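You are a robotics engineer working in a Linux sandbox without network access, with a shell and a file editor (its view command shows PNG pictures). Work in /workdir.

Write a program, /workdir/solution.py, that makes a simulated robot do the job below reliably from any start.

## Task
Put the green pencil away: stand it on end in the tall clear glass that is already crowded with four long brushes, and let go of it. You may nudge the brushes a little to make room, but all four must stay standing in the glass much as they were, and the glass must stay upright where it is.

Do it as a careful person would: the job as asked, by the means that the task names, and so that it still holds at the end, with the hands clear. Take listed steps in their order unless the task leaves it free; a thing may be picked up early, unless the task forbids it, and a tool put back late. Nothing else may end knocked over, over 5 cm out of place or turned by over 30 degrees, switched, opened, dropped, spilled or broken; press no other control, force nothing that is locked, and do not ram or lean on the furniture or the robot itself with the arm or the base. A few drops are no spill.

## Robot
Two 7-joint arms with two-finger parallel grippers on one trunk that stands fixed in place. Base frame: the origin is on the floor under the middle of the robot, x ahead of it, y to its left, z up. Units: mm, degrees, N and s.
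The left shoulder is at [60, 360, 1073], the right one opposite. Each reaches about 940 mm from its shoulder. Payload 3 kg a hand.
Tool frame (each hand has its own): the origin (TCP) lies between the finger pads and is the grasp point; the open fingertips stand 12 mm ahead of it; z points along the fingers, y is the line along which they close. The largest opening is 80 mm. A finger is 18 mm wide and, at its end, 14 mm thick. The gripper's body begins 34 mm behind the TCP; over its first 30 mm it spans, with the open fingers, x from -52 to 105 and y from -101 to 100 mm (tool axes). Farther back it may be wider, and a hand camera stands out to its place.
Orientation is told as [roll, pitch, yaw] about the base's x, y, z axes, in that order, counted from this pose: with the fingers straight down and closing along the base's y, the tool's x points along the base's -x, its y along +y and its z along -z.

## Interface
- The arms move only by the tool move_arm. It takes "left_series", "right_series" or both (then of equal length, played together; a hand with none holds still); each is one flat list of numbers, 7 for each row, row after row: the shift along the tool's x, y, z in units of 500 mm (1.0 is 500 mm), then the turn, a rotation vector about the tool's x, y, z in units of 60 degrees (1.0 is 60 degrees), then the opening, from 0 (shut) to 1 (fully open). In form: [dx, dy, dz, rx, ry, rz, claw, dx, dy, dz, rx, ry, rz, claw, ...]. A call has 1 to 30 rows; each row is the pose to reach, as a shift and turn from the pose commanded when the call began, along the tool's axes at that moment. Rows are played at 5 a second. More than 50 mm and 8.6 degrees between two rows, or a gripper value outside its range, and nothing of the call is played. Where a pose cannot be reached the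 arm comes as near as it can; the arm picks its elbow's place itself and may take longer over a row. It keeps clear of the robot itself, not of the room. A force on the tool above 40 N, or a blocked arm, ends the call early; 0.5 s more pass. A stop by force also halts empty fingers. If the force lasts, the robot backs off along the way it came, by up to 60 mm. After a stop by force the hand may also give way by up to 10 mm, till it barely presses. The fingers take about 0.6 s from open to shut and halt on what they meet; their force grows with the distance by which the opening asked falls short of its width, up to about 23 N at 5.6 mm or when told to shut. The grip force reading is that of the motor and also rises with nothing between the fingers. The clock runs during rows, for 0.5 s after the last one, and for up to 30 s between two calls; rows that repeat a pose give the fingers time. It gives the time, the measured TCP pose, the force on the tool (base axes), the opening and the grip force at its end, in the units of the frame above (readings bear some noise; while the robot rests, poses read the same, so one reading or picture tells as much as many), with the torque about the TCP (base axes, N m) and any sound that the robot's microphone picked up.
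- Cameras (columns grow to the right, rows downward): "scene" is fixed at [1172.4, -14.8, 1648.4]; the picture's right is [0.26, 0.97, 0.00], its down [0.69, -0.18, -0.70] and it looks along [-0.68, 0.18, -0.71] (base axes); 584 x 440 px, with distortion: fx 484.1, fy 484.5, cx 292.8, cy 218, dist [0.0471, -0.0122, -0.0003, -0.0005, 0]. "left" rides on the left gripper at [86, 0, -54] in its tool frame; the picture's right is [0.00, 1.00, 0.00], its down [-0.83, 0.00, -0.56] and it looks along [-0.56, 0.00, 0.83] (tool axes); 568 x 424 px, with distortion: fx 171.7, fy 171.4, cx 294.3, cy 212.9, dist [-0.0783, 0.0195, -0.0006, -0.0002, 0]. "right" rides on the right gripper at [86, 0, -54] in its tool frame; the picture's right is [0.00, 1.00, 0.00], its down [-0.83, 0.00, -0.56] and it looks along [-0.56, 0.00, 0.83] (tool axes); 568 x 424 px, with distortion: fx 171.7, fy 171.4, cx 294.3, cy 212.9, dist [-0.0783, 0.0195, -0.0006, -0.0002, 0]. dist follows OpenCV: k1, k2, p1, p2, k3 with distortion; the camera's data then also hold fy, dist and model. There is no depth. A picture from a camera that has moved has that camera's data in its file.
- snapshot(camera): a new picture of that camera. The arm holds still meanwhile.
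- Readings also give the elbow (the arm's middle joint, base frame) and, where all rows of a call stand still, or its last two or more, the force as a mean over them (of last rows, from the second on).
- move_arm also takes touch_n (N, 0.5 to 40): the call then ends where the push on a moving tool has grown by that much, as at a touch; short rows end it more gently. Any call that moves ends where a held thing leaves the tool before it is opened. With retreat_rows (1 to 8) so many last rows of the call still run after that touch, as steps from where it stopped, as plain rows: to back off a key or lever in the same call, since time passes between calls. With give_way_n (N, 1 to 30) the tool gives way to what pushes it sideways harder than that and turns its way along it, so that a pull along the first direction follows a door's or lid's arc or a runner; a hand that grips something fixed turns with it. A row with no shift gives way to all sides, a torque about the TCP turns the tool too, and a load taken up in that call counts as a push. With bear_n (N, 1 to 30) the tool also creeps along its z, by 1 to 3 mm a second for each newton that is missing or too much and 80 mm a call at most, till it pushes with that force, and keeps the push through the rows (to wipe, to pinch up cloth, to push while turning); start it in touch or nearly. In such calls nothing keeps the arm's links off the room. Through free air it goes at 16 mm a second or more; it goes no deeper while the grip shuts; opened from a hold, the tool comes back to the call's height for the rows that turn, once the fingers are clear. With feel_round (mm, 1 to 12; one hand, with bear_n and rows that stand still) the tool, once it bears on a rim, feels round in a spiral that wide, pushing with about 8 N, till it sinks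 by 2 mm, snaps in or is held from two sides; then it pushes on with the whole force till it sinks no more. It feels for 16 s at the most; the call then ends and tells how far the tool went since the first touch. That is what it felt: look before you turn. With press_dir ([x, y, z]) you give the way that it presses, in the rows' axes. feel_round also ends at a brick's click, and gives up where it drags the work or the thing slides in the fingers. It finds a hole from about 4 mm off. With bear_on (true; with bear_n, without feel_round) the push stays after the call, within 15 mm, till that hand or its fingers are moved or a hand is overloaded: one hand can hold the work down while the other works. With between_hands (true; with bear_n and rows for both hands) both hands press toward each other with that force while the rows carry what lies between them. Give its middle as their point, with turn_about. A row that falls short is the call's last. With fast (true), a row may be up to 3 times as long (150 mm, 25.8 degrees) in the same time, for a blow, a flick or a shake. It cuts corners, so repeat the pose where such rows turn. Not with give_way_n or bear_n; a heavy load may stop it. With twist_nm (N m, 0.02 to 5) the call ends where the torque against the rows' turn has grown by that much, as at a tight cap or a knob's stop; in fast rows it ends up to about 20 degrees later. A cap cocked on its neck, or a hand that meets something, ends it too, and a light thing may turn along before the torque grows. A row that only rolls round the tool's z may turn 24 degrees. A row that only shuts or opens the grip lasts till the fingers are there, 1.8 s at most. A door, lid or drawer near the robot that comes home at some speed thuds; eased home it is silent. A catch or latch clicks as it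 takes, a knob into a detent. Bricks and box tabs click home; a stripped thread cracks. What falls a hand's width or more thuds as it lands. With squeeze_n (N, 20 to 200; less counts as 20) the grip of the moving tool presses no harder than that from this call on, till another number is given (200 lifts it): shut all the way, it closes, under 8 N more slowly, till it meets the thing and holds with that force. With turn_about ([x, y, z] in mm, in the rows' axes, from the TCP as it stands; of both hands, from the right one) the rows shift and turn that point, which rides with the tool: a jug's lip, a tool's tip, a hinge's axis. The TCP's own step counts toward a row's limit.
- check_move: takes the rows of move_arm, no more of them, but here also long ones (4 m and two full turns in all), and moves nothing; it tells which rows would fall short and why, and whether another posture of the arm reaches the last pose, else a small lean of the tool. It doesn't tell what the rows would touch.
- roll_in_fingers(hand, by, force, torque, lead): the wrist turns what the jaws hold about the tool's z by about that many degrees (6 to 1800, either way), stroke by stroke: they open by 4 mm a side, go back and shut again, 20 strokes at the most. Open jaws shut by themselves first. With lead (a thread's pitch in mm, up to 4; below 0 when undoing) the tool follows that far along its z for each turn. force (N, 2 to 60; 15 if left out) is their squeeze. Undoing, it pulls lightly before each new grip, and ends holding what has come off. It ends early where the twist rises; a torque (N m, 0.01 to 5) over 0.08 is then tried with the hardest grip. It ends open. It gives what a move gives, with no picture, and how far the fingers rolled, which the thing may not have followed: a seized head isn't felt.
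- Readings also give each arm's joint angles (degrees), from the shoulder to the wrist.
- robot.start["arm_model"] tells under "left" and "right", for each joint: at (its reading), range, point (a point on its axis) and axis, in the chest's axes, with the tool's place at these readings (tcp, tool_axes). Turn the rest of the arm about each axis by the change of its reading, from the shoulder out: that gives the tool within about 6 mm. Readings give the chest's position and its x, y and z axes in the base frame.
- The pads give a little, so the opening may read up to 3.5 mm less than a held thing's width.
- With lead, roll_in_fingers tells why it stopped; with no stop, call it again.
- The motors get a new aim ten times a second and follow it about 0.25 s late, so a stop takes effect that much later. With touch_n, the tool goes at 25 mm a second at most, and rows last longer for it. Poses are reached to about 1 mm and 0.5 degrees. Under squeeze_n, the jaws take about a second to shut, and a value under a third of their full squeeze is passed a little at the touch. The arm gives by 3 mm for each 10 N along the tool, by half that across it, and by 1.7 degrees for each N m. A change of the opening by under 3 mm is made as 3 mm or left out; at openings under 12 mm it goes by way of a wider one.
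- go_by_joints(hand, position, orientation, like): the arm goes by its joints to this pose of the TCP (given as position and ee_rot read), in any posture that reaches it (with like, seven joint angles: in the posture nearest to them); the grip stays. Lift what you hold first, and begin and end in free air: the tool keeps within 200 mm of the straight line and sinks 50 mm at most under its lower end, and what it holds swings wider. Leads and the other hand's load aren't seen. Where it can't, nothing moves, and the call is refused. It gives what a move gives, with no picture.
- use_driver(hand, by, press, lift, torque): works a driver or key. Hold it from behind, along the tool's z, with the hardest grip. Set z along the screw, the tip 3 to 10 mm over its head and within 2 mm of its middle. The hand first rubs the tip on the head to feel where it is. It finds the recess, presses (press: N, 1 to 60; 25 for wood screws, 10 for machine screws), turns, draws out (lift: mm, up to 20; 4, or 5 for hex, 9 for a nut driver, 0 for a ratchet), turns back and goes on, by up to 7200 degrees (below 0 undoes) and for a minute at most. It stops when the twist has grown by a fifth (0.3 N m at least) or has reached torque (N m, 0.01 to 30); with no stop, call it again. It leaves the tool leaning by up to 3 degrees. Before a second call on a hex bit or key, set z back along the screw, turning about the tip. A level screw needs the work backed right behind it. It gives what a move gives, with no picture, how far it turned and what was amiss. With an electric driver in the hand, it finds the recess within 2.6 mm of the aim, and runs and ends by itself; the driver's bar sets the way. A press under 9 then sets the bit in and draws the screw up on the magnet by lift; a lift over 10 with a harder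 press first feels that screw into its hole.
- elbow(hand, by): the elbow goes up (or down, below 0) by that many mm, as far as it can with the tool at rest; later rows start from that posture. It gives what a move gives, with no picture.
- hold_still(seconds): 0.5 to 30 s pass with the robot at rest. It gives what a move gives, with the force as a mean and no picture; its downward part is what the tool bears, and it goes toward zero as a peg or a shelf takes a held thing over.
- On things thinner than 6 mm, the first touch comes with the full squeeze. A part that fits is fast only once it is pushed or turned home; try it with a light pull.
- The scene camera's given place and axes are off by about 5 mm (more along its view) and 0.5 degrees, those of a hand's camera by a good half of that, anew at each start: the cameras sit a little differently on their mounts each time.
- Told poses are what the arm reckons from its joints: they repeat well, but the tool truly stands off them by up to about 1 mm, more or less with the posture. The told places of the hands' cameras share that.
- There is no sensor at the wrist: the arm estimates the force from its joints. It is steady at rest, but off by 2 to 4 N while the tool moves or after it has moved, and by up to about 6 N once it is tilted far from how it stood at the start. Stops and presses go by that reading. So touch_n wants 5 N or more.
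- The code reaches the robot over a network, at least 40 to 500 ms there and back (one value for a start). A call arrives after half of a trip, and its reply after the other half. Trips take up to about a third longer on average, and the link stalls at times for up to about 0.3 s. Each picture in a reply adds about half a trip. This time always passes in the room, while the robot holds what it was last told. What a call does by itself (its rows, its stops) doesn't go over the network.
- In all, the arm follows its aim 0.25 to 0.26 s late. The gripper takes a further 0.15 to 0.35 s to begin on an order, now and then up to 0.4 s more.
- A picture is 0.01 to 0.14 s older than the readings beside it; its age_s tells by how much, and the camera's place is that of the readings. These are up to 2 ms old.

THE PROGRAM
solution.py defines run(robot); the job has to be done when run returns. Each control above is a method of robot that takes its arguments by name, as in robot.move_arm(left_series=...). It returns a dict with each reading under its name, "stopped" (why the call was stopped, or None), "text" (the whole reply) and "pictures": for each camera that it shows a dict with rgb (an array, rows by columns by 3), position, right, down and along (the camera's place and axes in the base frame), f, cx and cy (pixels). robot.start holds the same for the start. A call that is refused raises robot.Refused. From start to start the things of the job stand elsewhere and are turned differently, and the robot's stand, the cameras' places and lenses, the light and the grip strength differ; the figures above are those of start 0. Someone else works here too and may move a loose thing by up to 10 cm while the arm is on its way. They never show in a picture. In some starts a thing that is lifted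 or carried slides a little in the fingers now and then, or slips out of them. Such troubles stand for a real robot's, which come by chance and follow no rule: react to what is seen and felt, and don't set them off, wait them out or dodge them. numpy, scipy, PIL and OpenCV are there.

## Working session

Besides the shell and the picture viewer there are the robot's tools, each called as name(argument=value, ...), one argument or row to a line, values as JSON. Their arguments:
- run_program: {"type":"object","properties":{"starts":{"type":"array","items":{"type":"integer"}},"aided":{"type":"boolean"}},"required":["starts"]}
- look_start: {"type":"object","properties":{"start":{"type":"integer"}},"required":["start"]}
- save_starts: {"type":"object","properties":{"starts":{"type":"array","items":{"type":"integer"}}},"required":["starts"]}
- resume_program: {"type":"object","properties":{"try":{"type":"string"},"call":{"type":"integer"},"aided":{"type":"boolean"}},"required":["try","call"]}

Start 0 reads:
t: 0.0
left_position: [454.8, 314.8, 1209.5]
left_ee_rot: [0.0, 0.0, 0.0]
left_contact_force: [0.0, 0.0, 0.0]
left_wrist_torque: [0.0, 0.0, 0.0]
left_opening: 80.1
left_finger_force: 0.0
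left_joint angles: [1.2, -29.3, 4.1, 127.4, 2.0, 82.0, 4.5]
left_elbow: [-22.9, 356.1, 1389.1]
right_position: [517.9, -36.7, 1233.0]
right_ee_rot: [0.0, 0.1, -0.2]
right_contact_force: [0.0, 0.0, 0.0]
right_wrist_torque: [0.0, 0.0, 0.0]
right_opening: 80.1
right_finger_force: 0.1
right_joint angles: [30.0, 0.2, 5.3, 94.4, 0.1, 85.5, 35.4]
right_elbow: [127.8, -312.1, 1389.0]
chest position: [0.1, 0.0, 1073.0]
chest axes: [[1.0, -0.0002, 0.0], [0.0002, 1.0, 0.0], [0.0, 0.0, 1.0]]
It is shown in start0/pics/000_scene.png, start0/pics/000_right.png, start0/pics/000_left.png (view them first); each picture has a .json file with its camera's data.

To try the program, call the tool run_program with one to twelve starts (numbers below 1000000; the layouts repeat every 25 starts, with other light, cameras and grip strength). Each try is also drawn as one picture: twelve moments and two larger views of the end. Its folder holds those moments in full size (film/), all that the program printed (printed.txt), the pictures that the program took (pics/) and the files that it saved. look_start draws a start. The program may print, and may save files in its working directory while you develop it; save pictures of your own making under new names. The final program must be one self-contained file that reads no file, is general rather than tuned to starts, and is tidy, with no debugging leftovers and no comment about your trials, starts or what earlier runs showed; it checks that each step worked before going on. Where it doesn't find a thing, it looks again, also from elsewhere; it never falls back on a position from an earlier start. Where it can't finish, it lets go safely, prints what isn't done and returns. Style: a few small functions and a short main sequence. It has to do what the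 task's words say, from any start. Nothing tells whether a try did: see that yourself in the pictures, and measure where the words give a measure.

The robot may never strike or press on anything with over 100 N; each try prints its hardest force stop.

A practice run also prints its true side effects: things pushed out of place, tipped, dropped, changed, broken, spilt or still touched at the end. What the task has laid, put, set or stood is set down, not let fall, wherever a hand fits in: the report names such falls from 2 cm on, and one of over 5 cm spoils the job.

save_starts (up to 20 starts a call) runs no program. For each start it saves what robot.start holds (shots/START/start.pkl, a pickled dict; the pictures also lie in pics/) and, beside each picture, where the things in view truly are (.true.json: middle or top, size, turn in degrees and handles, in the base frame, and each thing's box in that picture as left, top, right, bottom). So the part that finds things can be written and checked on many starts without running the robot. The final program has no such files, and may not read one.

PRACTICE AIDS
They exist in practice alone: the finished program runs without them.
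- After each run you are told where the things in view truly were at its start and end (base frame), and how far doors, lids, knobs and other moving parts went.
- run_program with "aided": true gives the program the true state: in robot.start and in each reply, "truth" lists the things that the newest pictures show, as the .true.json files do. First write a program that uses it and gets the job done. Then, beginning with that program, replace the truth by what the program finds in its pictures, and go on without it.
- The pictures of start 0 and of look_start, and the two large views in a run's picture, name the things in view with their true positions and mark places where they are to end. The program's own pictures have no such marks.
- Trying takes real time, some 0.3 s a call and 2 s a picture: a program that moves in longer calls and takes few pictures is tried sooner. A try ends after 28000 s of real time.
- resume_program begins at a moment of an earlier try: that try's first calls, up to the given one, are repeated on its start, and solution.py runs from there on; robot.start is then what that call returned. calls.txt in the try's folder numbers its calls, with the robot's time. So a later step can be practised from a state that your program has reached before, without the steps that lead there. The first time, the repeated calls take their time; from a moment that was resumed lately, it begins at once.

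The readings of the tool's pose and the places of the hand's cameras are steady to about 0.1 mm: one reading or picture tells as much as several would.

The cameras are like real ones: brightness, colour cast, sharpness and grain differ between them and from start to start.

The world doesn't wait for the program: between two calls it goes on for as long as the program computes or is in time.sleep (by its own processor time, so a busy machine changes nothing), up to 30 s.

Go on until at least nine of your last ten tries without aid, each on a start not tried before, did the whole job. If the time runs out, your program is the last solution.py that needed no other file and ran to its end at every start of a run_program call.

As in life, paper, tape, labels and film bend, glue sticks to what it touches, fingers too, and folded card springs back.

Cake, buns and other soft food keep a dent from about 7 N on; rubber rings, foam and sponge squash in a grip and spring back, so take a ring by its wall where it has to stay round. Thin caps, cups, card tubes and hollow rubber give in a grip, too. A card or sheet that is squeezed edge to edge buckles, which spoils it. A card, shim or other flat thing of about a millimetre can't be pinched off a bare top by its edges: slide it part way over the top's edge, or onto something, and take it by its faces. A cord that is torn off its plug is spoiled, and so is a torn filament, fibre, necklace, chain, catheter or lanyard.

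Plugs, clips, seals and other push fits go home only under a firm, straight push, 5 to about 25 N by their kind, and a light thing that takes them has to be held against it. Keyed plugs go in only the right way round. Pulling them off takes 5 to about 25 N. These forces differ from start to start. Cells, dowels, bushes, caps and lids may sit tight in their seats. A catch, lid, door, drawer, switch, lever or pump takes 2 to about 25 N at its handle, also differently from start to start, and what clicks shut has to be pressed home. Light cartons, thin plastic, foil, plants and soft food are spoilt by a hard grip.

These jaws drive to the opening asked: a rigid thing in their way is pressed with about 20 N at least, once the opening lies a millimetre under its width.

```bash
cd /workdir; ls -laR . | head -50; cat start0/pics/*.json; nproc; python3 -V; python3 -c "import cv2, scipy, numpy; print(cv2.__version__, scipy.__version__, numpy.__version__)"
```

```text
.:
total 16
drwxr-xr-x  4 agent agent 4096 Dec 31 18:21 .
drwxr-xr-x 22 root  root  4096 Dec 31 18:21 ..
drwxr-xr-x  2 agent agent 4096 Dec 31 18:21 pics
drwxr-xr-x  3 agent agent 4096 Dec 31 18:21 start0

./pics:
total 8
drwxr-xr-x 2 agent agent 4096 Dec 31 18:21 .
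drwxr-xr-x 4 agent agent 4096 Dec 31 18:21 ..

./start0:
total 12
drwxr-xr-x 3 agent agent 4096 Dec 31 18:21 .
drwxr-xr-x 4 agent agent 4096 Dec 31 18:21 ..
drwxr-xr-x 2 agent agent 4096 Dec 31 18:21 pics

./start0/pics:
total 1036
drwxr-xr-x 2 agent agent   4096 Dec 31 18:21 .
drwxr-xr-x 3 agent agent   4096 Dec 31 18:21 ..
-rw-r--r-- 1 agent agent    273 Jan  1  1970 000_left.json
-rw-r--r-- 1 agent agent 364291 Jan  1  1970 000_left.png
-rw-r--r-- 1 agent agent    275 Jan  1  1970 000_right.json
-rw-r--r-- 1 agent agent 344393 Jan  1  1970 000_right.png
-rw-r--r-- 1 agent agent    274 Jan  1  1970 000_scene.json
-rw-r--r-- 1 agent agent 327559 Jan  1  1970 000_scene.png
{"position": [369.3, 314.1, 1264.3], "right": [-0.0015, 1.0, -0.0011], "down": [0.8271, 0.0018, 0.562], "along": [0.562, -0.0001, -0.8272], "f": 171.7, "cx": 294.3, "cy": 212.9, "fy": 171.4, "dist": [-0.0783, 0.0195, -0.0006, -0.0002, 0], "model": "radial", "age_s": 0.091}{"position": [431.9, -36.7, 1285.9], "right": [0.0015, 1.0, -0.0011], "down": [0.8284, -0.0006, 0.5602], "along": [0.5602, -0.0017, -0.8284], "f": 171.7, "cx": 294.3, "cy": 212.9, "fy": 171.4, "dist": [-0.0783, 0.0195, -0.0006, -0.0002, 0], "model": "radial", "age_s": 0.085}{"position": [1172.4, -14.8, 1648.4], "right": [0.259, 0.9659, 0.0], "down": [0.6901, -0.185, -0.6997], "along": [-0.6758, 0.1812, -0.7144], "f": 484.1, "cx": 292.8, "cy": 218.0, "fy": 484.5, "dist": [0.0471, -0.0122, -0.0003, -0.0005, 0], "model": "radial", "age_s": 0.095}2
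Python 3.13.15
4.12.0 1.16.1 2.3.5
```

View /workdir/start0/pics/000_scene.png

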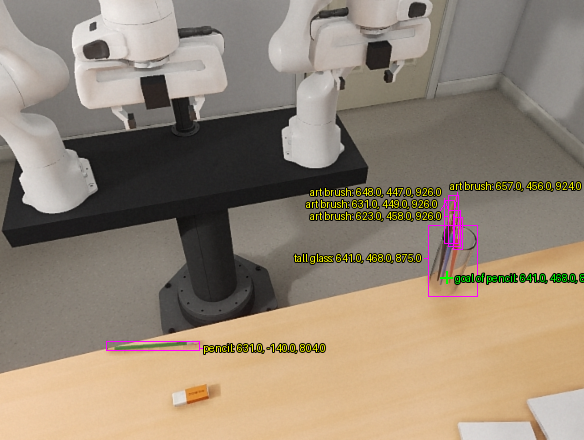

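View /workdir/start0/pics/000_right.png

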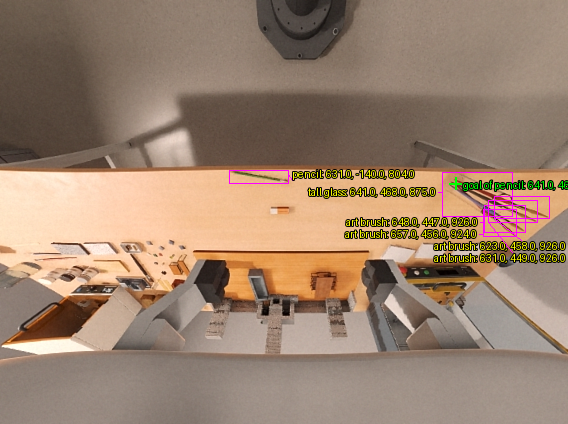

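View /workdir/start0/pics/000_left.png

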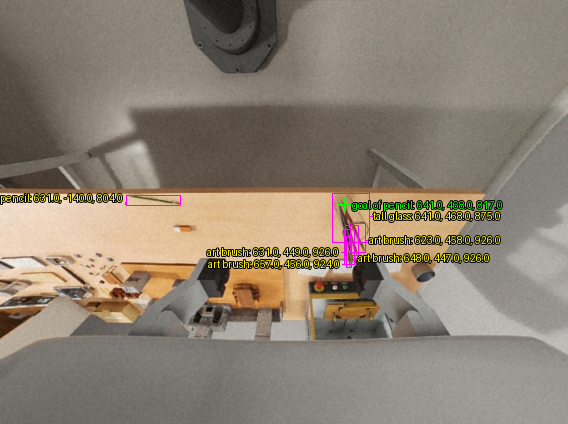

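save_starts(
  starts=[0,1,2,3,4,5,6,7,8,9,10,11,12,13,14],
)

```text
shots/0: start.pkl, pics/000_scene.true.json, pics/000_right.true.json, pics/000_left.true.json
shots/1: start.pkl, pics/000_scene.true.json, pics/000_right.true.json, pics/000_left.true.json
shots/2: start.pkl, pics/000_scene.true.json, pics/000_right.true.json, pics/000_left.true.json
shots/3: start.pkl, pics/000_scene.true.json, pics/000_right.true.json, pics/000_left.true.json
shots/4: start.pkl, pics/000_scene.true.json, pics/000_right.true.json, pics/000_left.true.json
shots/5: start.pkl, pics/000_scene.true.json, pics/000_right.true.json, pics/000_left.true.json
shots/6: start.pkl, pics/000_scene.true.json, pics/000_right.true.json, pics/000_left.true.json
shots/7: start.pkl, pics/000_scene.true.json, pics/000_right.true.json, pics/000_left.true.json
shots/8: start.pkl, pics/000_scene.true.json, pics/000_right.true.json, pics/000_left.true.json
shots/9: start.pkl, pics/000_scene.true.json, pics/000_right.true.json, pics/000_left.true.json
shots/10: start.pkl, pics/000_scene.true.json, pics/000_right.true.json, pics/000_left.true.json
shots/11: start.pkl, pics/000_scene.true.json, pics/000_right.true.json, pics/000_left.true.json
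shots/12: start.pkl, pics/000_scene.true.json, pics/000_right.true.json, pics/000_left.true.json
shots/13: start.pkl, pics/000_scene.true.json, pics/000_right.true.json, pics/000_left.true.json
shots/14: start.pkl, pics/000_scene.true.json, pics/000_right.true.json, pics/000_left.true.json
```

```bash
cd /workdir; ls shots/0 shots/0/pics; cat shots/0/pics/000_scene.true.json; echo; python3 - <<'E'
import pickle
s=pickle.load(open('shots/0/start.pkl','rb'))
for k,v in s.items():
    if k=='pictures':
        for c,p in v.items():
            print(c,{kk:(vv if kk!='rgb' else vv.shape) for kk,vv in p.items()})
    else: print(k,':',v)
E
```

```text
shots/0:
pics
start.pkl

shots/0/pics:
000_left.json
000_left.png
000_left.true.json
000_right.json
000_right.png
000_right.true.json
000_scene.json
000_scene.png
000_scene.true.json
{"time_s": 0.0, "things": [{"name": "pencil", "centre": [631.0, -140.0, 804.0], "size": [172.0, 8.0, 8.0], "yaw": -101.0, "tilt": 0, "foot_top_z": [800.0, 808.0], "box": [106, 341, 199, 350]}, {"name": "tall glass", "centre": [641.0, 468.0, 875.0], "size": [64.0, 62.0, 150.0], "yaw": -169.0, "tilt": 0, "foot_top_z": [800.0, 950.0], "box": [428, 225, 477, 296]}, {"name": "art brush", "centre": [623.0, 458.0, 926.0], "size": [225.0, 9.0, 10.0], "yaw": -151.0, "tilt": 84, "foot_top_z": [814.0, 1039.0], "box": [448, 195, 458, 243]}, {"name": "art brush", "centre": [631.0, 449.0, 926.0], "size": [225.0, 9.0, 10.0], "yaw": -119.0, "tilt": 87, "foot_top_z": [814.0, 1039.0], "box": [444, 200, 454, 243]}, {"name": "art brush", "centre": [648.0, 447.0, 926.0], "size": [225.0, 9.0, 10.0], "yaw": -71.0, "tilt": 90, "foot_top_z": [814.0, 1039.0], "box": [448, 210, 460, 246]}, {"name": "art brush", "centre": [657.0, 456.0, 924.0], "size": [225.0, 9.0, 10.0], "yaw":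 -75.0, "tilt": 95, "foot_top_z": [813.0, 1036.0], "box": [453, 217, 462, 249]}]}
stopped : None
text : t: 0.0
left_position: [454.8, 314.8, 1209.5]
left_ee_rot: [0.0, 0.0, 0.0]
left_contact_force: [0.0, 0.0, 0.0]
left_wrist_torque: [0.0, 0.0, 0.0]
left_opening: 80.1
left_finger_force: 0.0
left_joint angles: [1.2, -29.3, 4.1, 127.4, 2.0, 82.0, 4.5]
left_elbow: [-22.9, 356.1, 1389.1]
right_position: [517.9, -36.7, 1233.0]
right_ee_rot: [0.0, 0.1, -0.2]
right_contact_force: [0.0, 0.0, 0.0]
right_wrist_torque: [0.0, 0.0, 0.0]
right_opening: 80.1
right_finger_force: 0.1
right_joint angles: [30.0, 0.2, 5.3, 94.4, 0.1, 85.5, 35.4]
right_elbow: [127.8, -312.1, 1389.0]
chest position: [0.1, 0.0, 1073.0]
chest axes: [[1.0, -0.0002, 0.0], [0.0002, 1.0, 0.0], [0.0, 0.0, 1.0]]
t : 0.0
left_position : [454.8, 314.8, 1209.5]
left_ee_rot : [0.0, 0.0, 0.0]
left_contact_force : [0.0, 0.0, 0.0]
left_wrist_torque : [0.0, 0.0, 0.0]
left_opening : 80.1
left_finger_force : 0.0
left_joint angles : [1.2, -29.3, 4.1, 127.4, 2.0, 82.0, 4.5]
left_elbow : [-22.9, 356.1, 1389.1]
right_position : [517.9, -36.7, 1233.0]
right_ee_rot : [0.0, 0.1, -0.2]
right_contact_force : [0.0, 0.0, 0.0]
right_wrist_torque : [0.0, 0.0, 0.0]
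right_opening : 80.1
right_finger_force : 0.1
right_joint angles : [30.0, 0.2, 5.3, 94.4, 0.1, 85.5, 35.4]
right_elbow : [127.8, -312.1, 1389.0]
chest position : [0.1, 0.0, 1073.0]
chest axes : [[1.0, -0.0002, 0.0], [0.0002, 1.0, 0.0], [0.0, 0.0, 1.0]]
scene {'position': array([1172.4,  -14.8, 1648.4]), 'right': array([0.259 , 0.9659, 0.    ]), 'down': array([ 0.6901, -0.185 , -0.6997]), 'along': array([-0.6758,  0.1812, -0.7144]), 'f': 484.1, 'cx': 292.8, 'cy': 218.0, 'fy': 484.5, 'dist': array([ 0.0471, -0.0122, -0.0003, -0.0005,  0.    ]), 'model': 'radial', 'age_s': 0.095, 'rgb': (440, 584, 3)}
right {'position': array([ 431.9,  -36.7, 1285.9]), 'right': array([ 0.0015,  1.    , -0.0011]), 'down': array([ 8.284e-01, -6.000e-04,  5.602e-01]), 'along': array([ 0.5602, -0.0017, -0.8284]), 'f': 171.7, 'cx': 294.3, 'cy': 212.9, 'fy': 171.4, 'dist': array([-0.0783,  0.0195, -0.0006, -0.0002,  0.    ]), 'model': 'radial', 'age_s': 0.085, 'rgb': (424, 568, 3)}
left {'position': array([ 369.3,  314.1, 1264.3]), 'right': array([-0.0015,  1.    , -0.0011]), 'down': array([0.8271, 0.0018, 0.562 ]), 'along': array([ 5.620e-01, -1.000e-04, -8.272e-01]), 'f': 171.7, 'cx': 294.3, 'cy': 212.9, 'fy': 171.4, 'dist': array([-0.0783,  0.0195, -0.0006, -0.0002,  0.    ]), 'model': 'radial', 'age_s': 0.091, 'rgb': (424, 568, 3)}
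arm_model : {'left': {'at': [1.24, -29.35, 4.12, 127.35, 2.04, 81.96, 4.54], 'range': [[-164.0, 164.0], [-99.0, 99.0], [-164.0, 164.0], [6.0, 174.0], [-164.0, 164.0], [-33.0, 179.0], [-209.0, 119.0]], 'point': [[60.0, 360.0, 0.0], [60.0, 360.0, 0.0], [-94.8, 363.3, 275.4], [-23.3, 355.9, 315.8], [367.0, 321.9, 343.5], [367.0, 321.9, 343.5], [454.7, 314.9, 236.5]], 'axis': [[0.0, 0.0, -1.0], [0.0216, 0.9998, 0.0], [0.49, -0.0106, -0.8717], [0.0842, 0.9958, 0.0352], [-0.987, 0.0785, 0.1403], [0.0793, 0.9969, 0.0], [0.0004, 0.0, 1.0]], 'slides': [False, False, False, False, False, False, False], 'tcp': [454.7, 314.9, 136.5], 'tool_axes': [[-1.0, 0.0001, 0.0004], [0.0001, 1.0, 0.0], [-0.0004, 0.0, -1.0]]}, 'right': {'at': [29.95, 0.19, 5.26, 94.39, 0.07, 85.55, 35.36], 'range': [[-164.0, 164.0], [-99.0, 99.0], [-164.0, 164.0], [6.0, 174.0], [-164.0, 164.0], [-33.0, 179.0], [-209.0, 119.0]], 'point': [[60.0, -360.0, 0.0], [60.0, -360.0, 0.0], [60.9, -359.5, 316.0], [128.3, -311.9, 315.7], [446.4, -87.4, 367.3], [446.4, -87.4, 367.3], [518.1, -36.7, 260.2]], 'axis': [[0.0, 0.0, 1.0], [-0.4993, 0.8664, 0.0], [0.0029, 0.0016, 1.0], [-0.5766, 0.8171, 0.0003], [0.8144, 0.5747, -0.0797], [-0.5765, 0.8171, 0.0014], [-0.0026, -0.0001, -1.0]], 'slides': [False, False, False, False, False, False, False], 'tcp': [517.8, -36.7, 160.2], 'tool_axes': [[-1.0, 0.0028, 0.0026], [0.0028, 1.0, -0.0001], [-0.0026, -0.0001, -1.0]]}}
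```

```bash
cd /workdir; python3 - <<'E'
import pickle, json, numpy as np
from PIL import Image
for i in range(15):
    s=pickle.load(open(f'shots/{i}/start.pkl','rb'))
    th={}
    for c in ['scene','left','right']:
        t=json.load(open(f'shots/{i}/pics/000_{c}.true.json'))
        for x in t['things']:
            th.setdefault((x['name'],tuple(x['centre'])),[x,[]])[1].append(c)
    print('---',i,s['left_position'],s['right_position'],s['left_ee_rot'],s['right_ee_rot'],s['chest position'], s['pictures']['scene']['position'], s['pictures']['scene']['f'], s['pictures']['left']['f'],s['pictures']['left']['rgb'].shape)
    for (n,c),(x,cams) in th.items():
        print('  ',n,c,x['size'],x['yaw'],x['tilt'],x['foot_top_z'],cams)
ims=[Image.fromarray(pickle.load(open(f'shots/{i}/start.pkl','rb'))['pictures']['scene']['rgb']) for i in range(15)]
W=max(i.width for i in ims);H=max(i.height for i in ims)
for k in range(0,15,6):
    M=Image.new('RGB',(W*3,H*2))
    for j,im in enumerate(ims[k:k+6]): M.paste(im,(W*(j%3),H*(j//3)))
    M.save(f'/tmp/m{k}.png')
E
```

```text
--- 0 [454.8, 314.8, 1209.5] [517.9, -36.7, 1233.0] [0.0, 0.0, 0.0] [0.0, 0.1, -0.2] [0.1, 0.0, 1073.0] [1172.4  -14.8 1648.4] 484.1 171.7 (424, 568, 3)
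   pencil (631.0, -140.0, 804.0) [172.0, 8.0, 8.0] -101.0 0 [800.0, 808.0] ['scene', 'left', 'right']
   tall glass (641.0, 468.0, 875.0) [64.0, 62.0, 150.0] -169.0 0 [800.0, 950.0] ['scene', 'left', 'right']
   art brush (623.0, 458.0, 926.0) [225.0, 9.0, 10.0] -151.0 84 [814.0, 1039.0] ['scene', 'left', 'right']
   art brush (631.0, 449.0, 926.0) [225.0, 9.0, 10.0] -119.0 87 [814.0, 1039.0] ['scene', 'left', 'right']
   art brush (648.0, 447.0, 926.0) [225.0, 9.0, 10.0] -71.0 90 [814.0, 1039.0] ['scene', 'left', 'right']
   art brush (657.0, 456.0, 924.0) [225.0, 9.0, 10.0] -75.0 95 [813.0, 1036.0] ['scene', 'left', 'right']
--- 1 [528.6, 353.9, 1254.3] [476.7, -95.4, 1205.1] [0.0, 0.0, 0.0] [0.0, -0.1, -0.2] [-0.1, 0.1, 1073.0] [1176.5  787.1 1859.6] 585.8 171.7 (424, 568, 3)
   pencil (801.0, -37.0, 804.0) [172.0, 8.0, 8.0] 116.0 0 [800.0, 808.0] ['scene', 'left', 'right']
   tall glass (737.0, 202.0, 875.0) [64.0, 62.0, 150.0] -31.0 0 [800.0, 950.0] ['scene', 'left', 'right']
   art brush (757.0, 197.0, 926.0) [225.0, 9.0, 10.0] -13.0 84 [814.0, 1039.0] ['scene', 'left', 'right']
   art brush (757.0, 209.0, 926.0) [225.0, 9.0, 10.0] 18.0 87 [814.0, 1039.0] ['scene', 'left', 'right']
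   art brush (746.0, 222.0, 926.0) [225.0, 9.0, 10.0] 66.0 90 [814.0, 1039.0] ['scene', 'left', 'right']
   art brush (733.0, 222.0, 924.0) [225.0, 9.0, 10.0] 63.0 95 [813.0, 1036.0] ['scene', 'left', 'right']
--- 2 [607.4, 252.7, 1263.0] [519.6, -224.6, 1178.0] [0.0, 0.0, 0.0] [0.0, 0.0, 0.0] [0.1, 0.0, 1072.8] [1149.3 -568.4 1955.7] 574.9 171.7 (424, 568, 3)
   pencil (811.0, -169.0, 804.0) [172.0, 8.0, 8.0] -84.0 0 [800.0, 808.0] ['scene', 'left', 'right']
   tall glass (770.0, 231.0, 875.0) [64.0, 62.0, 150.0] -22.0 0 [800.0, 950.0] ['scene', 'left', 'right']
   art brush (791.0, 229.0, 926.0) [225.0, 9.0, 10.0] -3.0 84 [814.0, 1039.0] ['scene', 'left', 'right']
   art brush (789.0, 241.0, 926.0) [225.0, 9.0, 10.0] 28.0 87 [814.0, 1039.0] ['scene', 'left', 'right']
   art brush (775.0, 252.0, 926.0) [225.0, 9.0, 10.0] 76.0 90 [814.0, 1039.0] ['scene', 'left', 'right']
   art brush (763.0, 249.0, 924.0) [225.0, 9.0, 10.0] 73.0 95 [813.0, 1036.0] ['scene', 'left', 'right']
   eraser (729.0, -300.0, 806.0) [62.0, 22.0, 12.0] -90.0 0 [800.0, 812.0] ['scene', 'left', 'right']
--- 3 [588.1, 238.4, 1164.1] [464.2, -140.6, 1268.1] [0.0, 0.0, 0.0] [0.0, 0.0, 0.0] [-0.2, -0.2, 1072.9] [1104.3 -395.6 1598.4] 424.8 171.7 (424, 568, 3)
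   pencil (758.0, -169.0, 804.0) [172.0, 8.0, 8.0] -56.0 0 [800.0, 808.0] ['scene', 'left', 'right']
   tall glass (758.0, 225.0, 875.0) [64.0, 62.0, 150.0] -80.0 0 [800.0, 950.0] ['scene', 'left', 'right']
   art brush (768.0, 206.0, 926.0) [225.0, 9.0, 10.0] -62.0 84 [814.0, 1039.0] ['scene', 'left', 'right']
   art brush (777.0, 214.0, 926.0) [225.0, 9.0, 10.0] -30.0 87 [814.0, 1039.0] ['scene', 'left', 'right']
   art brush (779.0, 232.0, 926.0) [225.0, 9.0, 10.0] 18.0 90 [814.0, 1039.0] ['scene', 'left', 'right']
   art brush (770.0, 241.0, 924.0) [225.0, 9.0, 10.0] 14.0 95 [813.0, 1036.0] ['scene', 'left', 'right']
--- 4 [603.0, 275.7, 1250.2] [624.1, -183.8, 1235.8] [0.0, 0.0, 0.0] [-0.1, 0.1, 0.1] [0.0, 0.0, 1072.9] [1115.2 -494.1 1911.4] 585.8 171.7 (424, 568, 3)
   pencil (766.0, -39.0, 804.0) [172.0, 8.0, 8.0] -124.0 0 [800.0, 808.0] ['scene', 'left', 'right']
   tall glass (772.0, 92.0, 875.0) [64.0, 62.0, 150.0] 114.0 0 [800.0, 950.0] ['scene', 'left', 'right']
   art brush (758.0, 107.0, 926.0) [225.0, 9.0, 10.0] 133.0 84 [814.0, 1039.0] ['scene', 'left', 'right']
   art brush (751.0, 98.0, 926.0) [225.0, 9.0, 10.0] 164.0 87 [814.0, 1039.0] ['scene', 'left', 'right']
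   art brush (753.0, 80.0, 926.0) [225.0, 9.0, 10.0] -148.0 90 [814.0, 1039.0] ['scene', 'left', 'right']
   art brush (764.0, 73.0, 924.0) [225.0, 9.0, 10.0] -151.0 95 [813.0, 1036.0] ['scene', 'left', 'right']
--- 5 [595.9, 256.6, 1167.3] [571.4, -319.3, 1239.1] [0.0, 0.0, 0.0] [0.0, 0.0, 0.0] [-0.0, 0.1, 1072.9] [ 829.6  418.2 1673.4] 520.1 171.7 (424, 568, 3)
   pencil (698.0, 35.0, 804.0) [172.0, 8.0, 8.0] 155.0 0 [800.0, 808.0] ['scene', 'left', 'right']
   tall glass (762.0, -93.0, 875.0) [64.0, 62.0, 150.0] 46.0 0 [800.0, 950.0] ['scene', 'left', 'right']
   art brush (771.0, -74.0, 926.0) [225.0, 9.0, 10.0] 64.0 84 [814.0, 1039.0] ['scene', 'left', 'right']
   art brush (760.0, -72.0, 926.0) [225.0, 9.0, 10.0] 96.0 87 [814.0, 1039.0] ['scene', 'left', 'right']
   art brush (744.0, -80.0, 926.0) [225.0, 9.0, 10.0] 144.0 90 [814.0, 1039.0] ['scene', 'left', 'right']
   art brush (742.0, -93.0, 924.0) [225.0, 9.0, 10.0] 140.0 95 [813.0, 1036.0] ['scene', 'left', 'right']
--- 6 [515.0, 248.4, 1188.5] [572.0, -252.0, 1222.2] [0.0, 0.0, 0.0] [0.0, 0.0, 0.0] [-0.0, 0.0, 1072.9] [1187.4 -340.8 1531.8] 459.4 171.7 (424, 568, 3)
   pencil (780.0, -80.0, 804.0) [172.0, 8.0, 8.0] -141.0 0 [800.0, 808.0] ['scene', 'left', 'right']
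   tall glass (784.0, 171.0, 875.0) [64.0, 62.0, 150.0] -89.0 0 [800.0, 950.0] ['scene', 'left', 'right']
   art brush (791.0, 151.0, 926.0) [225.0, 9.0, 10.0] -71.0 84 [814.0, 1039.0] ['scene', 'left', 'right']
   art brush (801.0, 157.0, 926.0) [225.0, 9.0, 10.0] -40.0 87 [814.0, 1039.0] ['scene', 'left', 'right']
   art brush (806.0, 174.0, 926.0) [225.0, 9.0, 10.0] 8.0 90 [814.0, 1039.0] ['scene', 'left', 'right']
   art brush (798.0, 185.0, 924.0) [225.0, 9.0, 10.0] 5.0 95 [813.0, 1036.0] ['scene', 'left', 'right']
--- 7 [580.6, 383.8, 1221.6] [538.7, -151.4, 1198.3] [-0.2, 0.2, -0.1] [0.0, 0.1, 0.0] [-0.1, 0.2, 1072.9] [1068.2 -289.7 1642.1] 464.2 171.7 (424, 568, 3)
   pencil (779.0, 29.0, 804.0) [172.0, 8.0, 8.0] -61.0 0 [800.0, 808.0] ['scene', 'left', 'right']
   tall glass (859.0, 238.0, 875.0) [64.0, 62.0, 150.0] -94.0 0 [800.0, 950.0] ['scene', 'left', 'right']
   art brush (864.0, 217.0, 926.0) [225.0, 9.0, 10.0] -76.0 84 [814.0, 1039.0] ['scene', 'left', 'right']
   art brush (875.0, 223.0, 926.0) [225.0, 9.0, 10.0] -44.0 87 [814.0, 1039.0] ['scene', 'left', 'right']
   art brush (881.0, 239.0, 926.0) [225.0, 9.0, 10.0] 4.0 90 [814.0, 1039.0] ['scene', 'left', 'right']
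   art brush (875.0, 250.0, 924.0) [225.0, 9.0, 10.0] 1.0 95 [813.0, 1036.0] ['scene', 'left', 'right']
--- 8 [496.2, 226.3, 1194.3] [471.3, -112.8, 1266.0] [0.0, 0.0, 0.0] [-0.1, 0.0, 0.2] [-0.0, 0.1, 1072.8] [ 913.2  677.3 1493.5] 452.5 171.7 (424, 568, 3)
   pencil (668.0, -166.0, 804.0) [172.0, 8.0, 8.0] 131.0 0 [800.0, 808.0] ['scene', 'left', 'right']
   tall glass (810.0, 282.0, 875.0) [64.0, 62.0, 150.0] 36.0 0 [800.0, 950.0] ['scene', 'left', 'right']
   art brush (822.0, 299.0, 926.0) [225.0, 9.0, 10.0] 54.0 84 [814.0, 1039.0] ['scene', 'left', 'right']
   art brush (811.0, 304.0, 926.0) [225.0, 9.0, 10.0] 86.0 87 [814.0, 1039.0] ['scene', 'left', 'right']
   art brush (795.0, 298.0, 926.0) [225.0, 9.0, 10.0] 134.0 90 [814.0, 1039.0] ['scene', 'left', 'right']
   art brush (790.0, 286.0, 924.0) [225.0, 9.0, 10.0] 131.0 95 [813.0, 1036.0] ['scene', 'left', 'right']
--- 9 [518.2, 170.0, 1266.6] [539.0, -323.6, 1221.9] [0.0, 0.0, 0.0] [0.0, 0.0, 0.0] [-0.1, -0.2, 1072.9] [ 811.8 -631.5 1584.6] 483.6 171.7 (424, 568, 3)
   pencil (791.0, -58.0, 804.0) [172.0, 8.0, 8.0] -89.0 0 [800.0, 808.0] ['scene', 'left', 'right']
   tall glass (707.0, -29.0, 875.0) [64.0, 62.0, 150.0] 51.0 0 [800.0, 950.0] ['scene', 'left', 'right']
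   art brush (715.0, -10.0, 926.0) [225.0, 9.0, 10.0] 69.0 84 [814.0, 1039.0] ['scene', 'left', 'right']
   art brush (703.0, -8.0, 926.0) [225.0, 9.0, 10.0] 100.0 87 [814.0, 1039.0] ['scene', 'left', 'right']
   art brush (688.0, -17.0, 926.0) [225.0, 9.0, 10.0] 148.0 90 [814.0, 1039.0] ['scene', 'left', 'right']
   art brush (687.0, -30.0, 924.0) [225.0, 9.0, 10.0] 145.0 95 [813.0, 1036.0] ['scene', 'left', 'right']
--- 10 [568.6, 350.7, 1184.5] [608.0, -223.3, 1262.9] [-0.1, 0.1, 0.0] [0.0, 0.0, 0.0] [0.0, -0.1, 1073.0] [ 895.5  718.1 1509.5] 492.5 171.7 (424, 568, 3)
   pencil (745.0, -168.0, 804.0) [172.0, 8.0, 8.0] 118.0 0 [800.0, 808.0] ['scene', 'left', 'right']
   tall glass (808.0, 255.0, 875.0) [64.0, 62.0, 150.0] -105.0 0 [800.0, 950.0] ['scene', 'left', 'right']
   art brush (809.0, 234.0, 926.0) [225.0, 9.0, 10.0] -87.0 84 [814.0, 1039.0] ['scene', 'left', 'right']
   art brush (820.0, 237.0, 926.0) [225.0, 9.0, 10.0] -56.0 87 [814.0, 1039.0] ['scene', 'left', 'right']
   art brush (830.0, 252.0, 926.0) [225.0, 9.0, 10.0] -8.0 90 [814.0, 1039.0] ['scene', 'left', 'right']
   art brush (826.0, 264.0, 924.0) [225.0, 9.0, 10.0] -11.0 95 [813.0, 1036.0] ['scene', 'left', 'right']
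--- 11 [517.4, 280.5, 1250.6] [553.7, -167.4, 1235.1] [-0.1, -0.1, -0.1] [0.0, 0.0, -0.1] [0.2, 0.1, 1073.0] [1172.4 -328.8 1504. ] 420.0 171.7 (424, 568, 3)
   pencil (774.0, -62.0, 804.0) [172.0, 8.0, 8.0] 50.0 0 [800.0, 808.0] ['scene', 'left', 'right']
   tall glass (697.0, 195.0, 875.0) [64.0, 62.0, 150.0] -106.0 0 [800.0, 950.0] ['scene', 'left', 'right']
   art brush (698.0, 174.0, 926.0) [225.0, 9.0, 10.0] -88.0 84 [814.0, 1039.0] ['scene', 'left', 'right']
   art brush (709.0, 177.0, 926.0) [225.0, 9.0, 10.0] -56.0 87 [814.0, 1039.0] ['scene', 'left', 'right']
   art brush (719.0, 192.0, 926.0) [225.0, 9.0, 10.0] -8.0 90 [814.0, 1039.0] ['scene', 'left', 'right']
   art brush (715.0, 204.0, 924.0) [225.0, 9.0, 10.0] -11.0 95 [813.0, 1036.0] ['scene', 'left', 'right']
--- 12 [582.0, 165.0, 1223.5] [518.7, -297.9, 1231.8] [0.2, -0.1, -0.4] [0.0, 0.1, 0.0] [0.0, 0.1, 1073.0] [ 508.8  895.6 1608.7] 585.8 171.7 (424, 568, 3)
   pencil (740.0, -20.0, 804.0) [172.0, 8.0, 8.0] -9.0 0 [800.0, 808.0] ['scene', 'left', 'right']
   tall glass (782.0, -84.0, 875.0) [64.0, 62.0, 150.0] -2.0 0 [800.0, 950.0] ['scene', 'left', 'right']
   art brush (802.0, -78.0, 926.0) [225.0, 9.0, 10.0] 16.0 84 [814.0, 1039.0] ['scene', 'left', 'right']
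   art brush (796.0, -68.0, 926.0) [225.0, 9.0, 10.0] 48.0 87 [814.0, 1039.0] ['scene', 'left', 'right']
   art brush (780.0, -62.0, 926.0) [225.0, 9.0, 10.0] 96.0 90 [814.0, 1039.0] ['scene', 'left', 'right']
   art brush (769.0, -69.0, 924.0) [225.0, 9.0, 10.0] 92.0 95 [813.0, 1036.0] ['scene', 'left', 'right']
--- 13 [489.4, 309.3, 1261.8] [577.1, -136.4, 1212.5] [0.0, 0.0, 0.1] [0.0, 0.0, 0.0] [-0.0, 0.2, 1073.0] [1126.2 -360.6 1526.1] 454.7 171.7 (424, 568, 3)
   pencil (779.0, 81.0, 804.0) [172.0, 8.0, 8.0] -48.0 0 [800.0, 808.0] ['scene', 'left', 'right']
   tall glass (741.0, 231.0, 875.0) [64.0, 62.0, 150.0] 65.0 0 [800.0, 950.0] ['scene', 'left', 'right']
   art brush (744.0, 252.0, 926.0) [225.0, 9.0, 10.0] 84.0 84 [814.0, 1039.0] ['scene', 'left', 'right']
   art brush (732.0, 250.0, 926.0) [225.0, 9.0, 10.0] 115.0 87 [814.0, 1039.0] ['scene', 'left', 'right']
   art brush (720.0, 237.0, 926.0) [225.0, 9.0, 10.0] 163.0 90 [814.0, 1039.0] ['scene', 'left', 'right']
   art brush (722.0, 225.0, 924.0) [225.0, 9.0, 10.0] 160.0 95 [813.0, 1036.0] ['scene', 'left', 'right']
   eraser (714.0, -250.0, 806.0) [62.0, 22.0, 12.0] -90.0 0 [800.0, 812.0] ['scene', 'left', 'right']
--- 14 [537.2, 408.3, 1256.3] [599.4, -98.6, 1247.5] [0.0, 0.0, 0.0] [0.0, 0.0, 0.0] [-0.0, -0.0, 1073.0] [1056.  -384.8 1462.8] 464.1 171.7 (424, 568, 3)
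   pencil (818.0, 177.0, 804.0) [172.0, 8.0, 8.0] 71.0 0 [800.0, 808.0] ['scene', 'left', 'right']
   tall glass (684.0, 270.0, 875.0) [64.0, 62.0, 150.0] -140.0 0 [800.0, 950.0] ['scene', 'left', 'right']
   art brush (673.0, 252.0, 926.0) [225.0, 9.0, 10.0] -121.0 84 [814.0, 1039.0] ['scene', 'left', 'right']
   art brush (684.0, 248.0, 926.0) [225.0, 9.0, 10.0] -90.0 87 [814.0, 1039.0] ['scene', 'left', 'right']
   art brush (700.0, 255.0, 926.0) [225.0, 9.0, 10.0] -42.0 90 [814.0, 1039.0] ['scene', 'left', 'right']
   art brush (704.0, 268.0, 924.0) [225.0, 9.0, 10.0] -45.0 95 [813.0, 1036.0] ['scene', 'left', 'right']
```

View /tmp/m0.png

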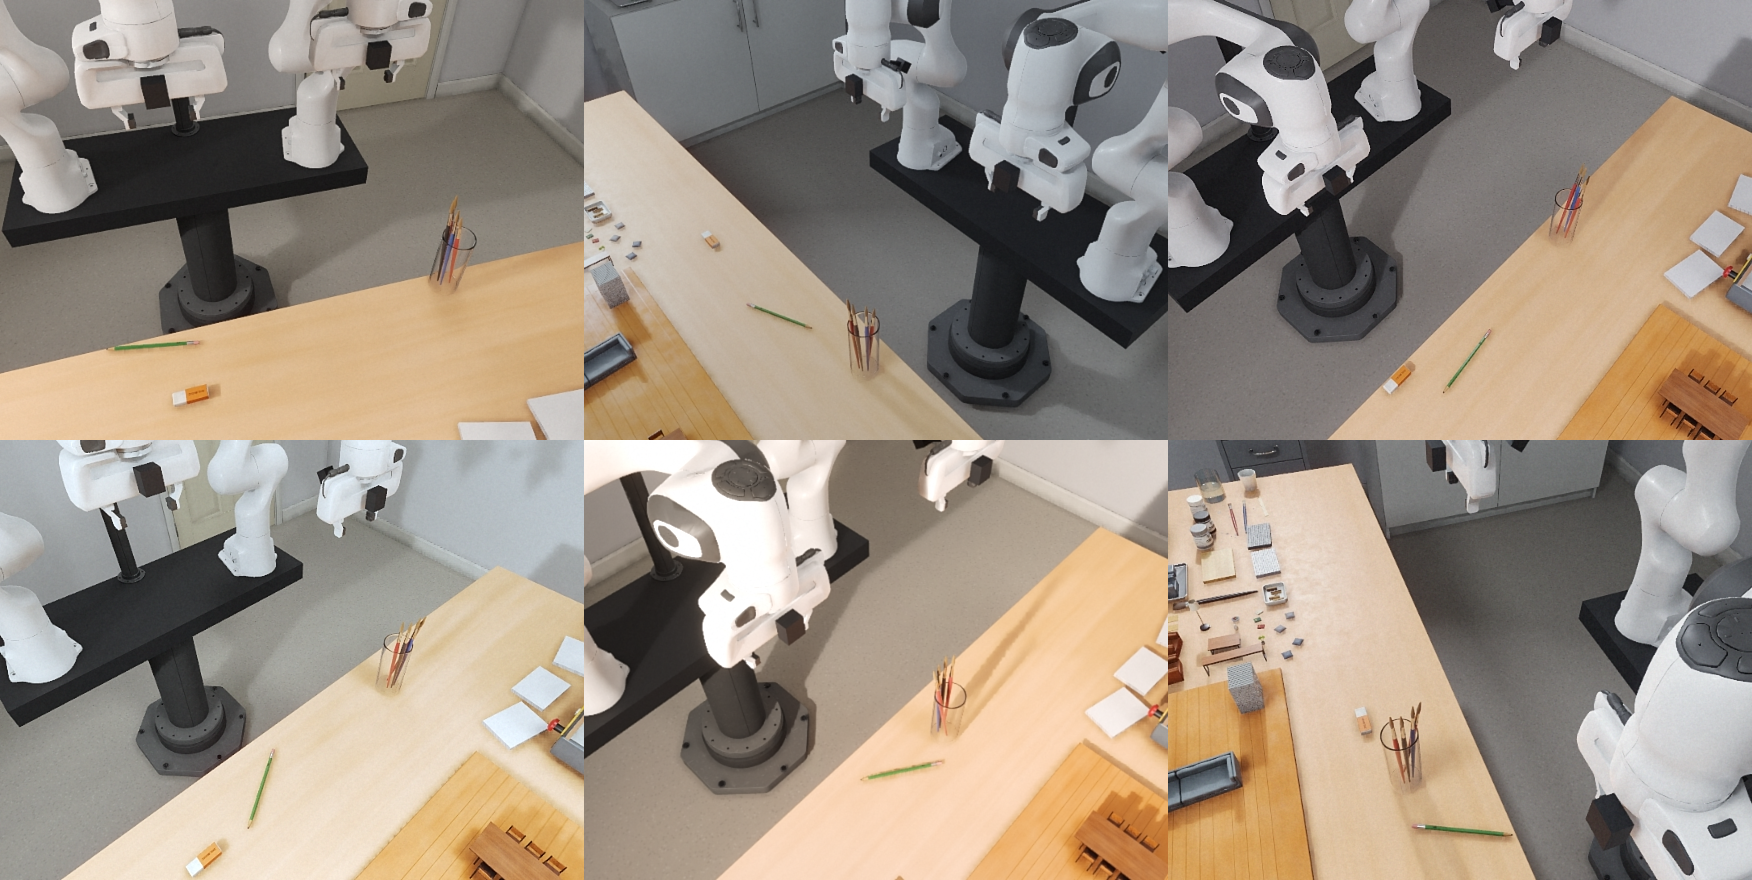

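View /tmp/m6.png

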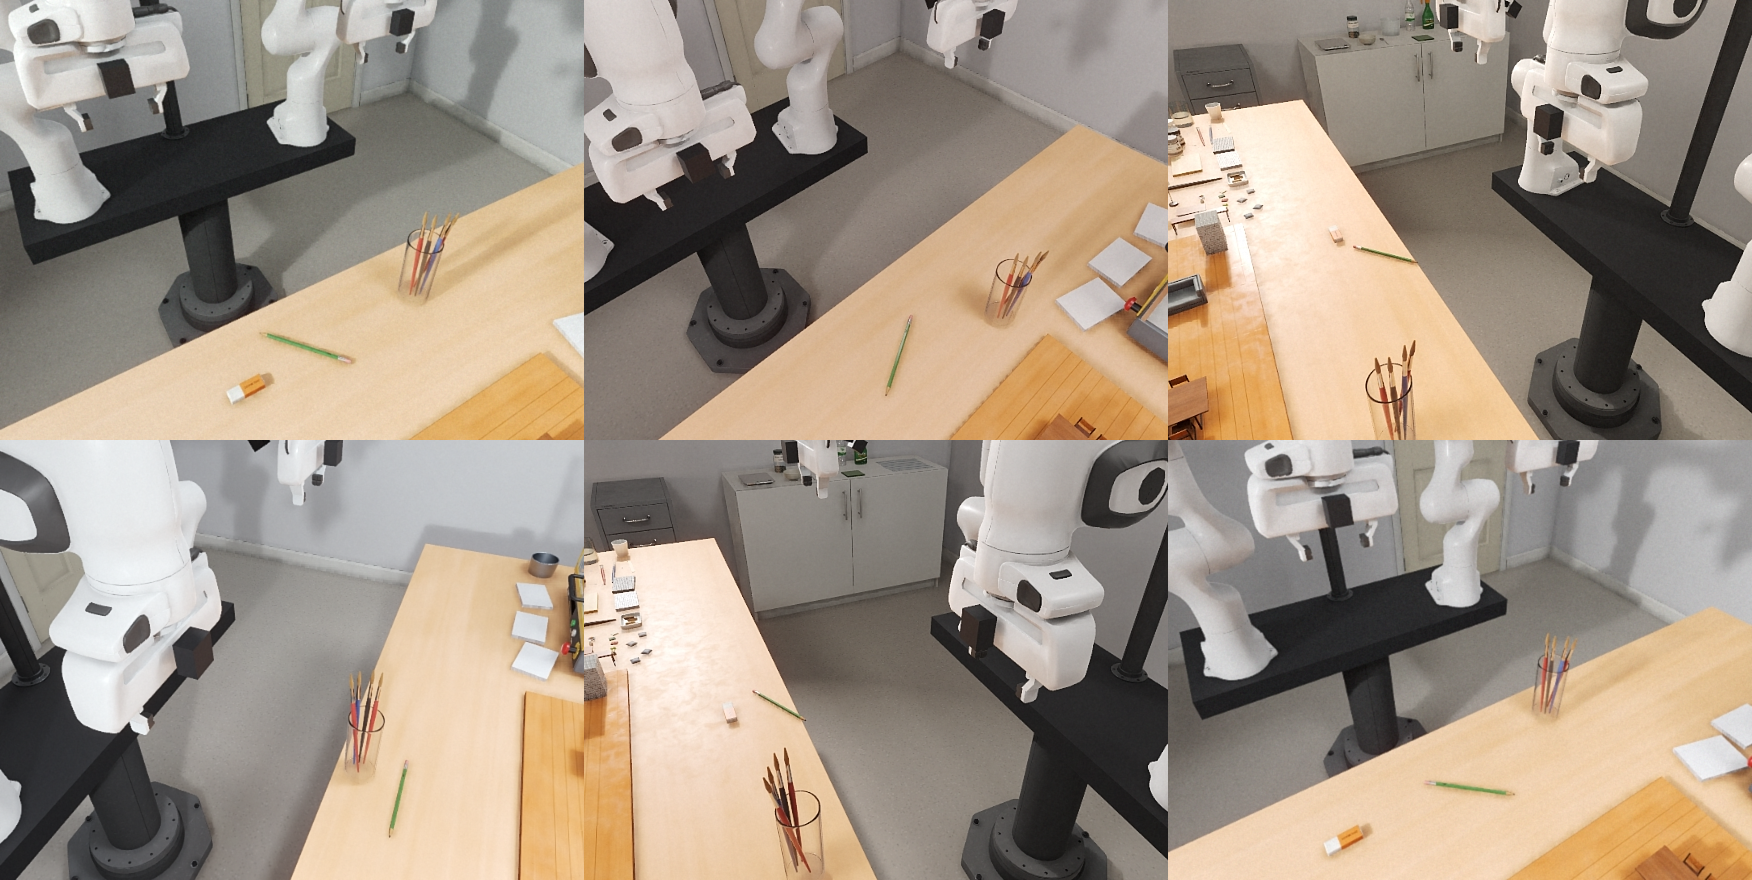

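```bash
mkdir -p /workdir/dev; cd /workdir; cat > dev/base.py <<'E'
import numpy as np, cv2, pickle
from scipy.spatial.transform import Rotation as Rot
R0=np.diag([-1.,1,-1])
def unit(v): v=np.asarray(v,float); return v/np.linalg.norm(v)
class B:
    def __init__(s,robot): s.r=robot; s.st=robot.start; s.claw={'left':1.,'right':1.}
    def pose(s,h): return np.array(s.st[h+'_position'],float), Rot.from_euler('xyz',s.st[h+'_ee_rot'],degrees=True).as_matrix()@R0
    def rows(s,h,p,R,claw,step=45,ang=8):
        p0,Ra=s.pose(h); d=Ra.T@(np.array(p)-p0); w=Rot.from_matrix(Ra.T@R).as_rotvec(degrees=True)
        n=int(max(1,np.ceil(np.linalg.norm(d)/step),np.ceil(np.linalg.norm(w)/ang)))
        return [list(np.r_[d*k/n/500,w*k/n/60,claw]) for k in range(1,n+1)]
    def go(s,h,p,R,claw=None,step=45,ang=8,**kw):
        if claw is not None: s.claw[h]=claw
        while True:
            rows=s.rows(h,p,R,s.claw[h],step,ang)
            s.st=s.r.move_arm(**{h+'_series':[float(x) for r in rows[:30] for x in r]},**kw)
            if len(rows)<=30 or s.st['stopped']: break
        q,Q=s.pose(h)
        print('go',h,np.round(p),'err',np.round(q-p,1),round(Rot.from_matrix(Q.T@R).magnitude()*57.3,1),s.st['stopped'],s.st[h+'_joint angles'],list(s.st['pictures']),s.st['t'])
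        return s.st
def camtool(cam,target,up):
    """tool pose so the hand camera stands at cam and looks at target; 'up' ~ tool x"""
    a=unit(np.array(target)-cam); y=unit(np.cross(a,up)); d=np.cross(a,y)
    C=np.array([d,y,a]).T
    T=np.array([[-.829,0,-.559],[0,1,0],[-.559,0,.829]]).T
    R=C@T.T
    return np.array(cam)-R@np.array([86,0,-54.]),R
E
cat dev/base.py > solution.py; cat >> solution.py <<'E'
def run(robot):
    b=B(robot)
    tr=robot.start['truth']; print(tr)
    g=np.array([t for t in tr if t['name']=='tall glass'][0]['centre']); 
    rim=g+[0,0,75]
    h='left'
    rows=b.rows(h,rim+[0,0,200],R0,1.,500,60)
    c=robot.check_move(left_series=[float(x) for r in rows for x in r]); print(c)
    rows=b.rows(h,rim+[400,0,200],R0,1.,500,60)
    c=robot.check_move(left_series=[float(x) for r in rows for x in r]); print(c)
    for cam,tg in [(rim+[-120,0,220],rim),(rim+[0,0,200],rim+[0.1,0,0]),(rim+[-60,80,190],rim),(rim+[-60,-80,190],rim),(rim+[-170,0,100],rim-[0,0,20]),(rim+[-150,0,-20],rim-[0,0,50])]:
        p,R=camtool(cam,tg,np.array([-1.,0,-.6]))
        print(np.round(p),np.round(R,2))
        st=b.go(h,p,R)
        s=robot.snapshot(camera=h)
        print(list(s), list(s['pictures']))
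    print(st['text'])
    print(s['text'])
E
```

```text
(no output)
```

run_program(
  starts=[3],
  aided=true,
)

```text
start 3: the program ran to its end; ended at 11 s after 14 calls; force stops 0; side effects: none; picture: runs/002_start3/film.png
truly, at the start (base frame, mm): pencil middle [758.0, -169.0, 804.0], turned -56.0 degrees; tall glass middle [758.0, 225.0, 875.0], turned -80.0 degrees; art brush middle [768.0, 206.0, 926.0], turned -62.0 degrees; art brush middle [777.0, 214.0, 926.0], turned -30.0 degrees; art brush middle [779.0, 232.0, 926.0], turned 18.0 degrees; art brush middle [770.0, 241.0, 924.0], turned 14.0 degrees
truly, at the end (base frame, mm): pencil middle [758.0, -169.0, 804.0], turned -56.0 degrees; tall glass middle [758.0, 225.0, 875.0], turned -80.0 degrees; art brush middle [768.0, 206.0, 926.0], turned -62.0 degrees; art brush middle [777.0, 214.0, 926.0], turned -30.0 degrees; art brush middle [779.0, 232.0, 926.0], turned 18.0 degrees; art brush middle [770.0, 241.0, 924.0], turned 14.0 degrees; foam board blank middle [1020.0, 350.0, 805.0], turned -104.0 degrees; engraver emergency stop middle [1080.0, 375.0, 842.0], slid to 0.0 (shut 0.0, open 6.0); foam board blank middle [1005.0, 495.0, 805.0], turned -94.0 degrees
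truly, parts that move: engraver emergency stop slides from 0 (shut) to 6 (open) mm: 0 at the start, 0 to 0 on the way, 0 at the end; engraver park button slides from 0 (shut) to 3 (open) mm: -0 at the start, -0 to -0 on the way, -0 at the end
, 10.0], 'yaw': 18.0, 'tilt': 90, 'foot_top_z': [814.0, 1039.0]}, {'name': 'art brush', 'centre': [770.0, 241.0, 924.0], 'size': [225.0, 9.0, 10.0], 'yaw': 14.0, 'tilt': 95, 'foot_top_z': [813.0, 1036.0]}], 'pictures': {}}
[ 719.  225. 1108.] [[-1.    0.   -0.09]
 [ 0.    1.    0.  ]
 [ 0.09  0.   -1.  ]]
go left [ 719.  225. 1108.] err [-0.5  0.3  0.9] 0.1 None [6.5, 25.7, 6.3, 76.4, -1.6, 83.5, 12.5] [] 1.6
['stopped', 'text', 'taken', 'truth', 'pictures'] ['left']
[ 799.  225. 1057.] [[-0.83  0.   -0.56]
 [ 0.    1.    0.  ]
 [ 0.56  0.   -0.83]]
go left [ 799.  225. 1057.] err [-47.6  -0.6  30. ] 17.2 None [8.2, 57.0, 6.7, 25.3, -2.2, 114.3, 12.1] [] 3.1
['stopped', 'text', 'taken', 'truth', 'pictures'] ['left']
[ 763.  267. 1071.] [[-0.94  0.2  -0.29]
 [ 0.28  0.92 -0.26]
 [ 0.22 -0.33 -0.92]]
go left [ 763.  267. 1071.] err [-1.1  0.2 -0.3] 0.1 None [-3.2, 49.1, 12.5, 44.0, 7.9, 103.4, -7.1] [] 4.7
['stopped', 'text', 'taken', 'truth', 'pictures'] ['left']
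[ 763.  183. 1071.] [[-0.94 -0.2  -0.29]
 [-0.28  0.92  0.26]
 [ 0.22  0.33 -0.92]]
go left [ 763.  183. 1071.] err [-1.4 40.8 -0.5] 21.6 None [9.0, 59.7, 5.2, 22.8, -2.1, 112.9, 12.0] [] 6.7
['stopped', 'text', 'taken', 'truth', 'pictures'] ['left']
[ 688.  225. 1030.] [[-0.93  0.    0.35]
 [ 0.    1.    0.  ]
 [-0.35  0.   -0.93]]
go left [ 688.  225. 1030.] err [ 0.1 -0.7  0.2] 0.2 None [8.8, 10.1, 3.9, 118.6, -10.1, 31.2, 20.3] [] 8.9
['stopped', 'text', 'taken', 'truth', 'pictures'] ['left']
[707. 225. 952.] [[-0.71  0.    0.7 ]
 [ 0.    1.    0.  ]
 [-0.7   0.   -0.71]]
go left [707. 225. 952.] err [-0.1 -0.2 -0. ] 0.5 None [50.2, 29.8, -48.4, 122.9, -51.7, -14.7, 70.7] [] 10.8
['stopped', 'text', 'taken', 'truth', 'pictures'] ['left']
t: 10.8
left_position: [707.0, 224.8, 952.1]
left_ee_rot: [-0.6, -44.7, 0.6]
left_contact_force: [2.3, 0.0, 0.1]
left_wrist_torque: [-0.18, 0.26, -0.02]
left_opening: 80.0
left_finger_force: 0.0
left_joint angles: [50.2, 29.8, -48.4, 122.9, -51.7, -14.7, 70.7]
left_elbow: [238.2, 242.2, 1319.9]
right_position: [464.2, -140.9, 1268.0]
right_ee_rot: [0.0, 0.0, 0.0]
right_contact_force: [0.4, -0.2, 0.1]
right_wrist_torque: [-0.03, 0.1, 0.01]
right_opening: 80.0
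right_finger_force: 0.1
right_joint angles: [17.3, -17.2, 9.2, 107.9, 2.7, 89.1, 26.1]
right_elbow: [40.9, -351.9, 1398.9]
left joints allow a turn about the tool's z of: [320.0, -180.0]
chest position: [-0.2, -0.4, 1072.9]
chest axes: [[1.0, -0.0001, 0.0], [0.0001, 1.0, 0.0001], [0.0, -0.0001, 1.0]]
taken
```

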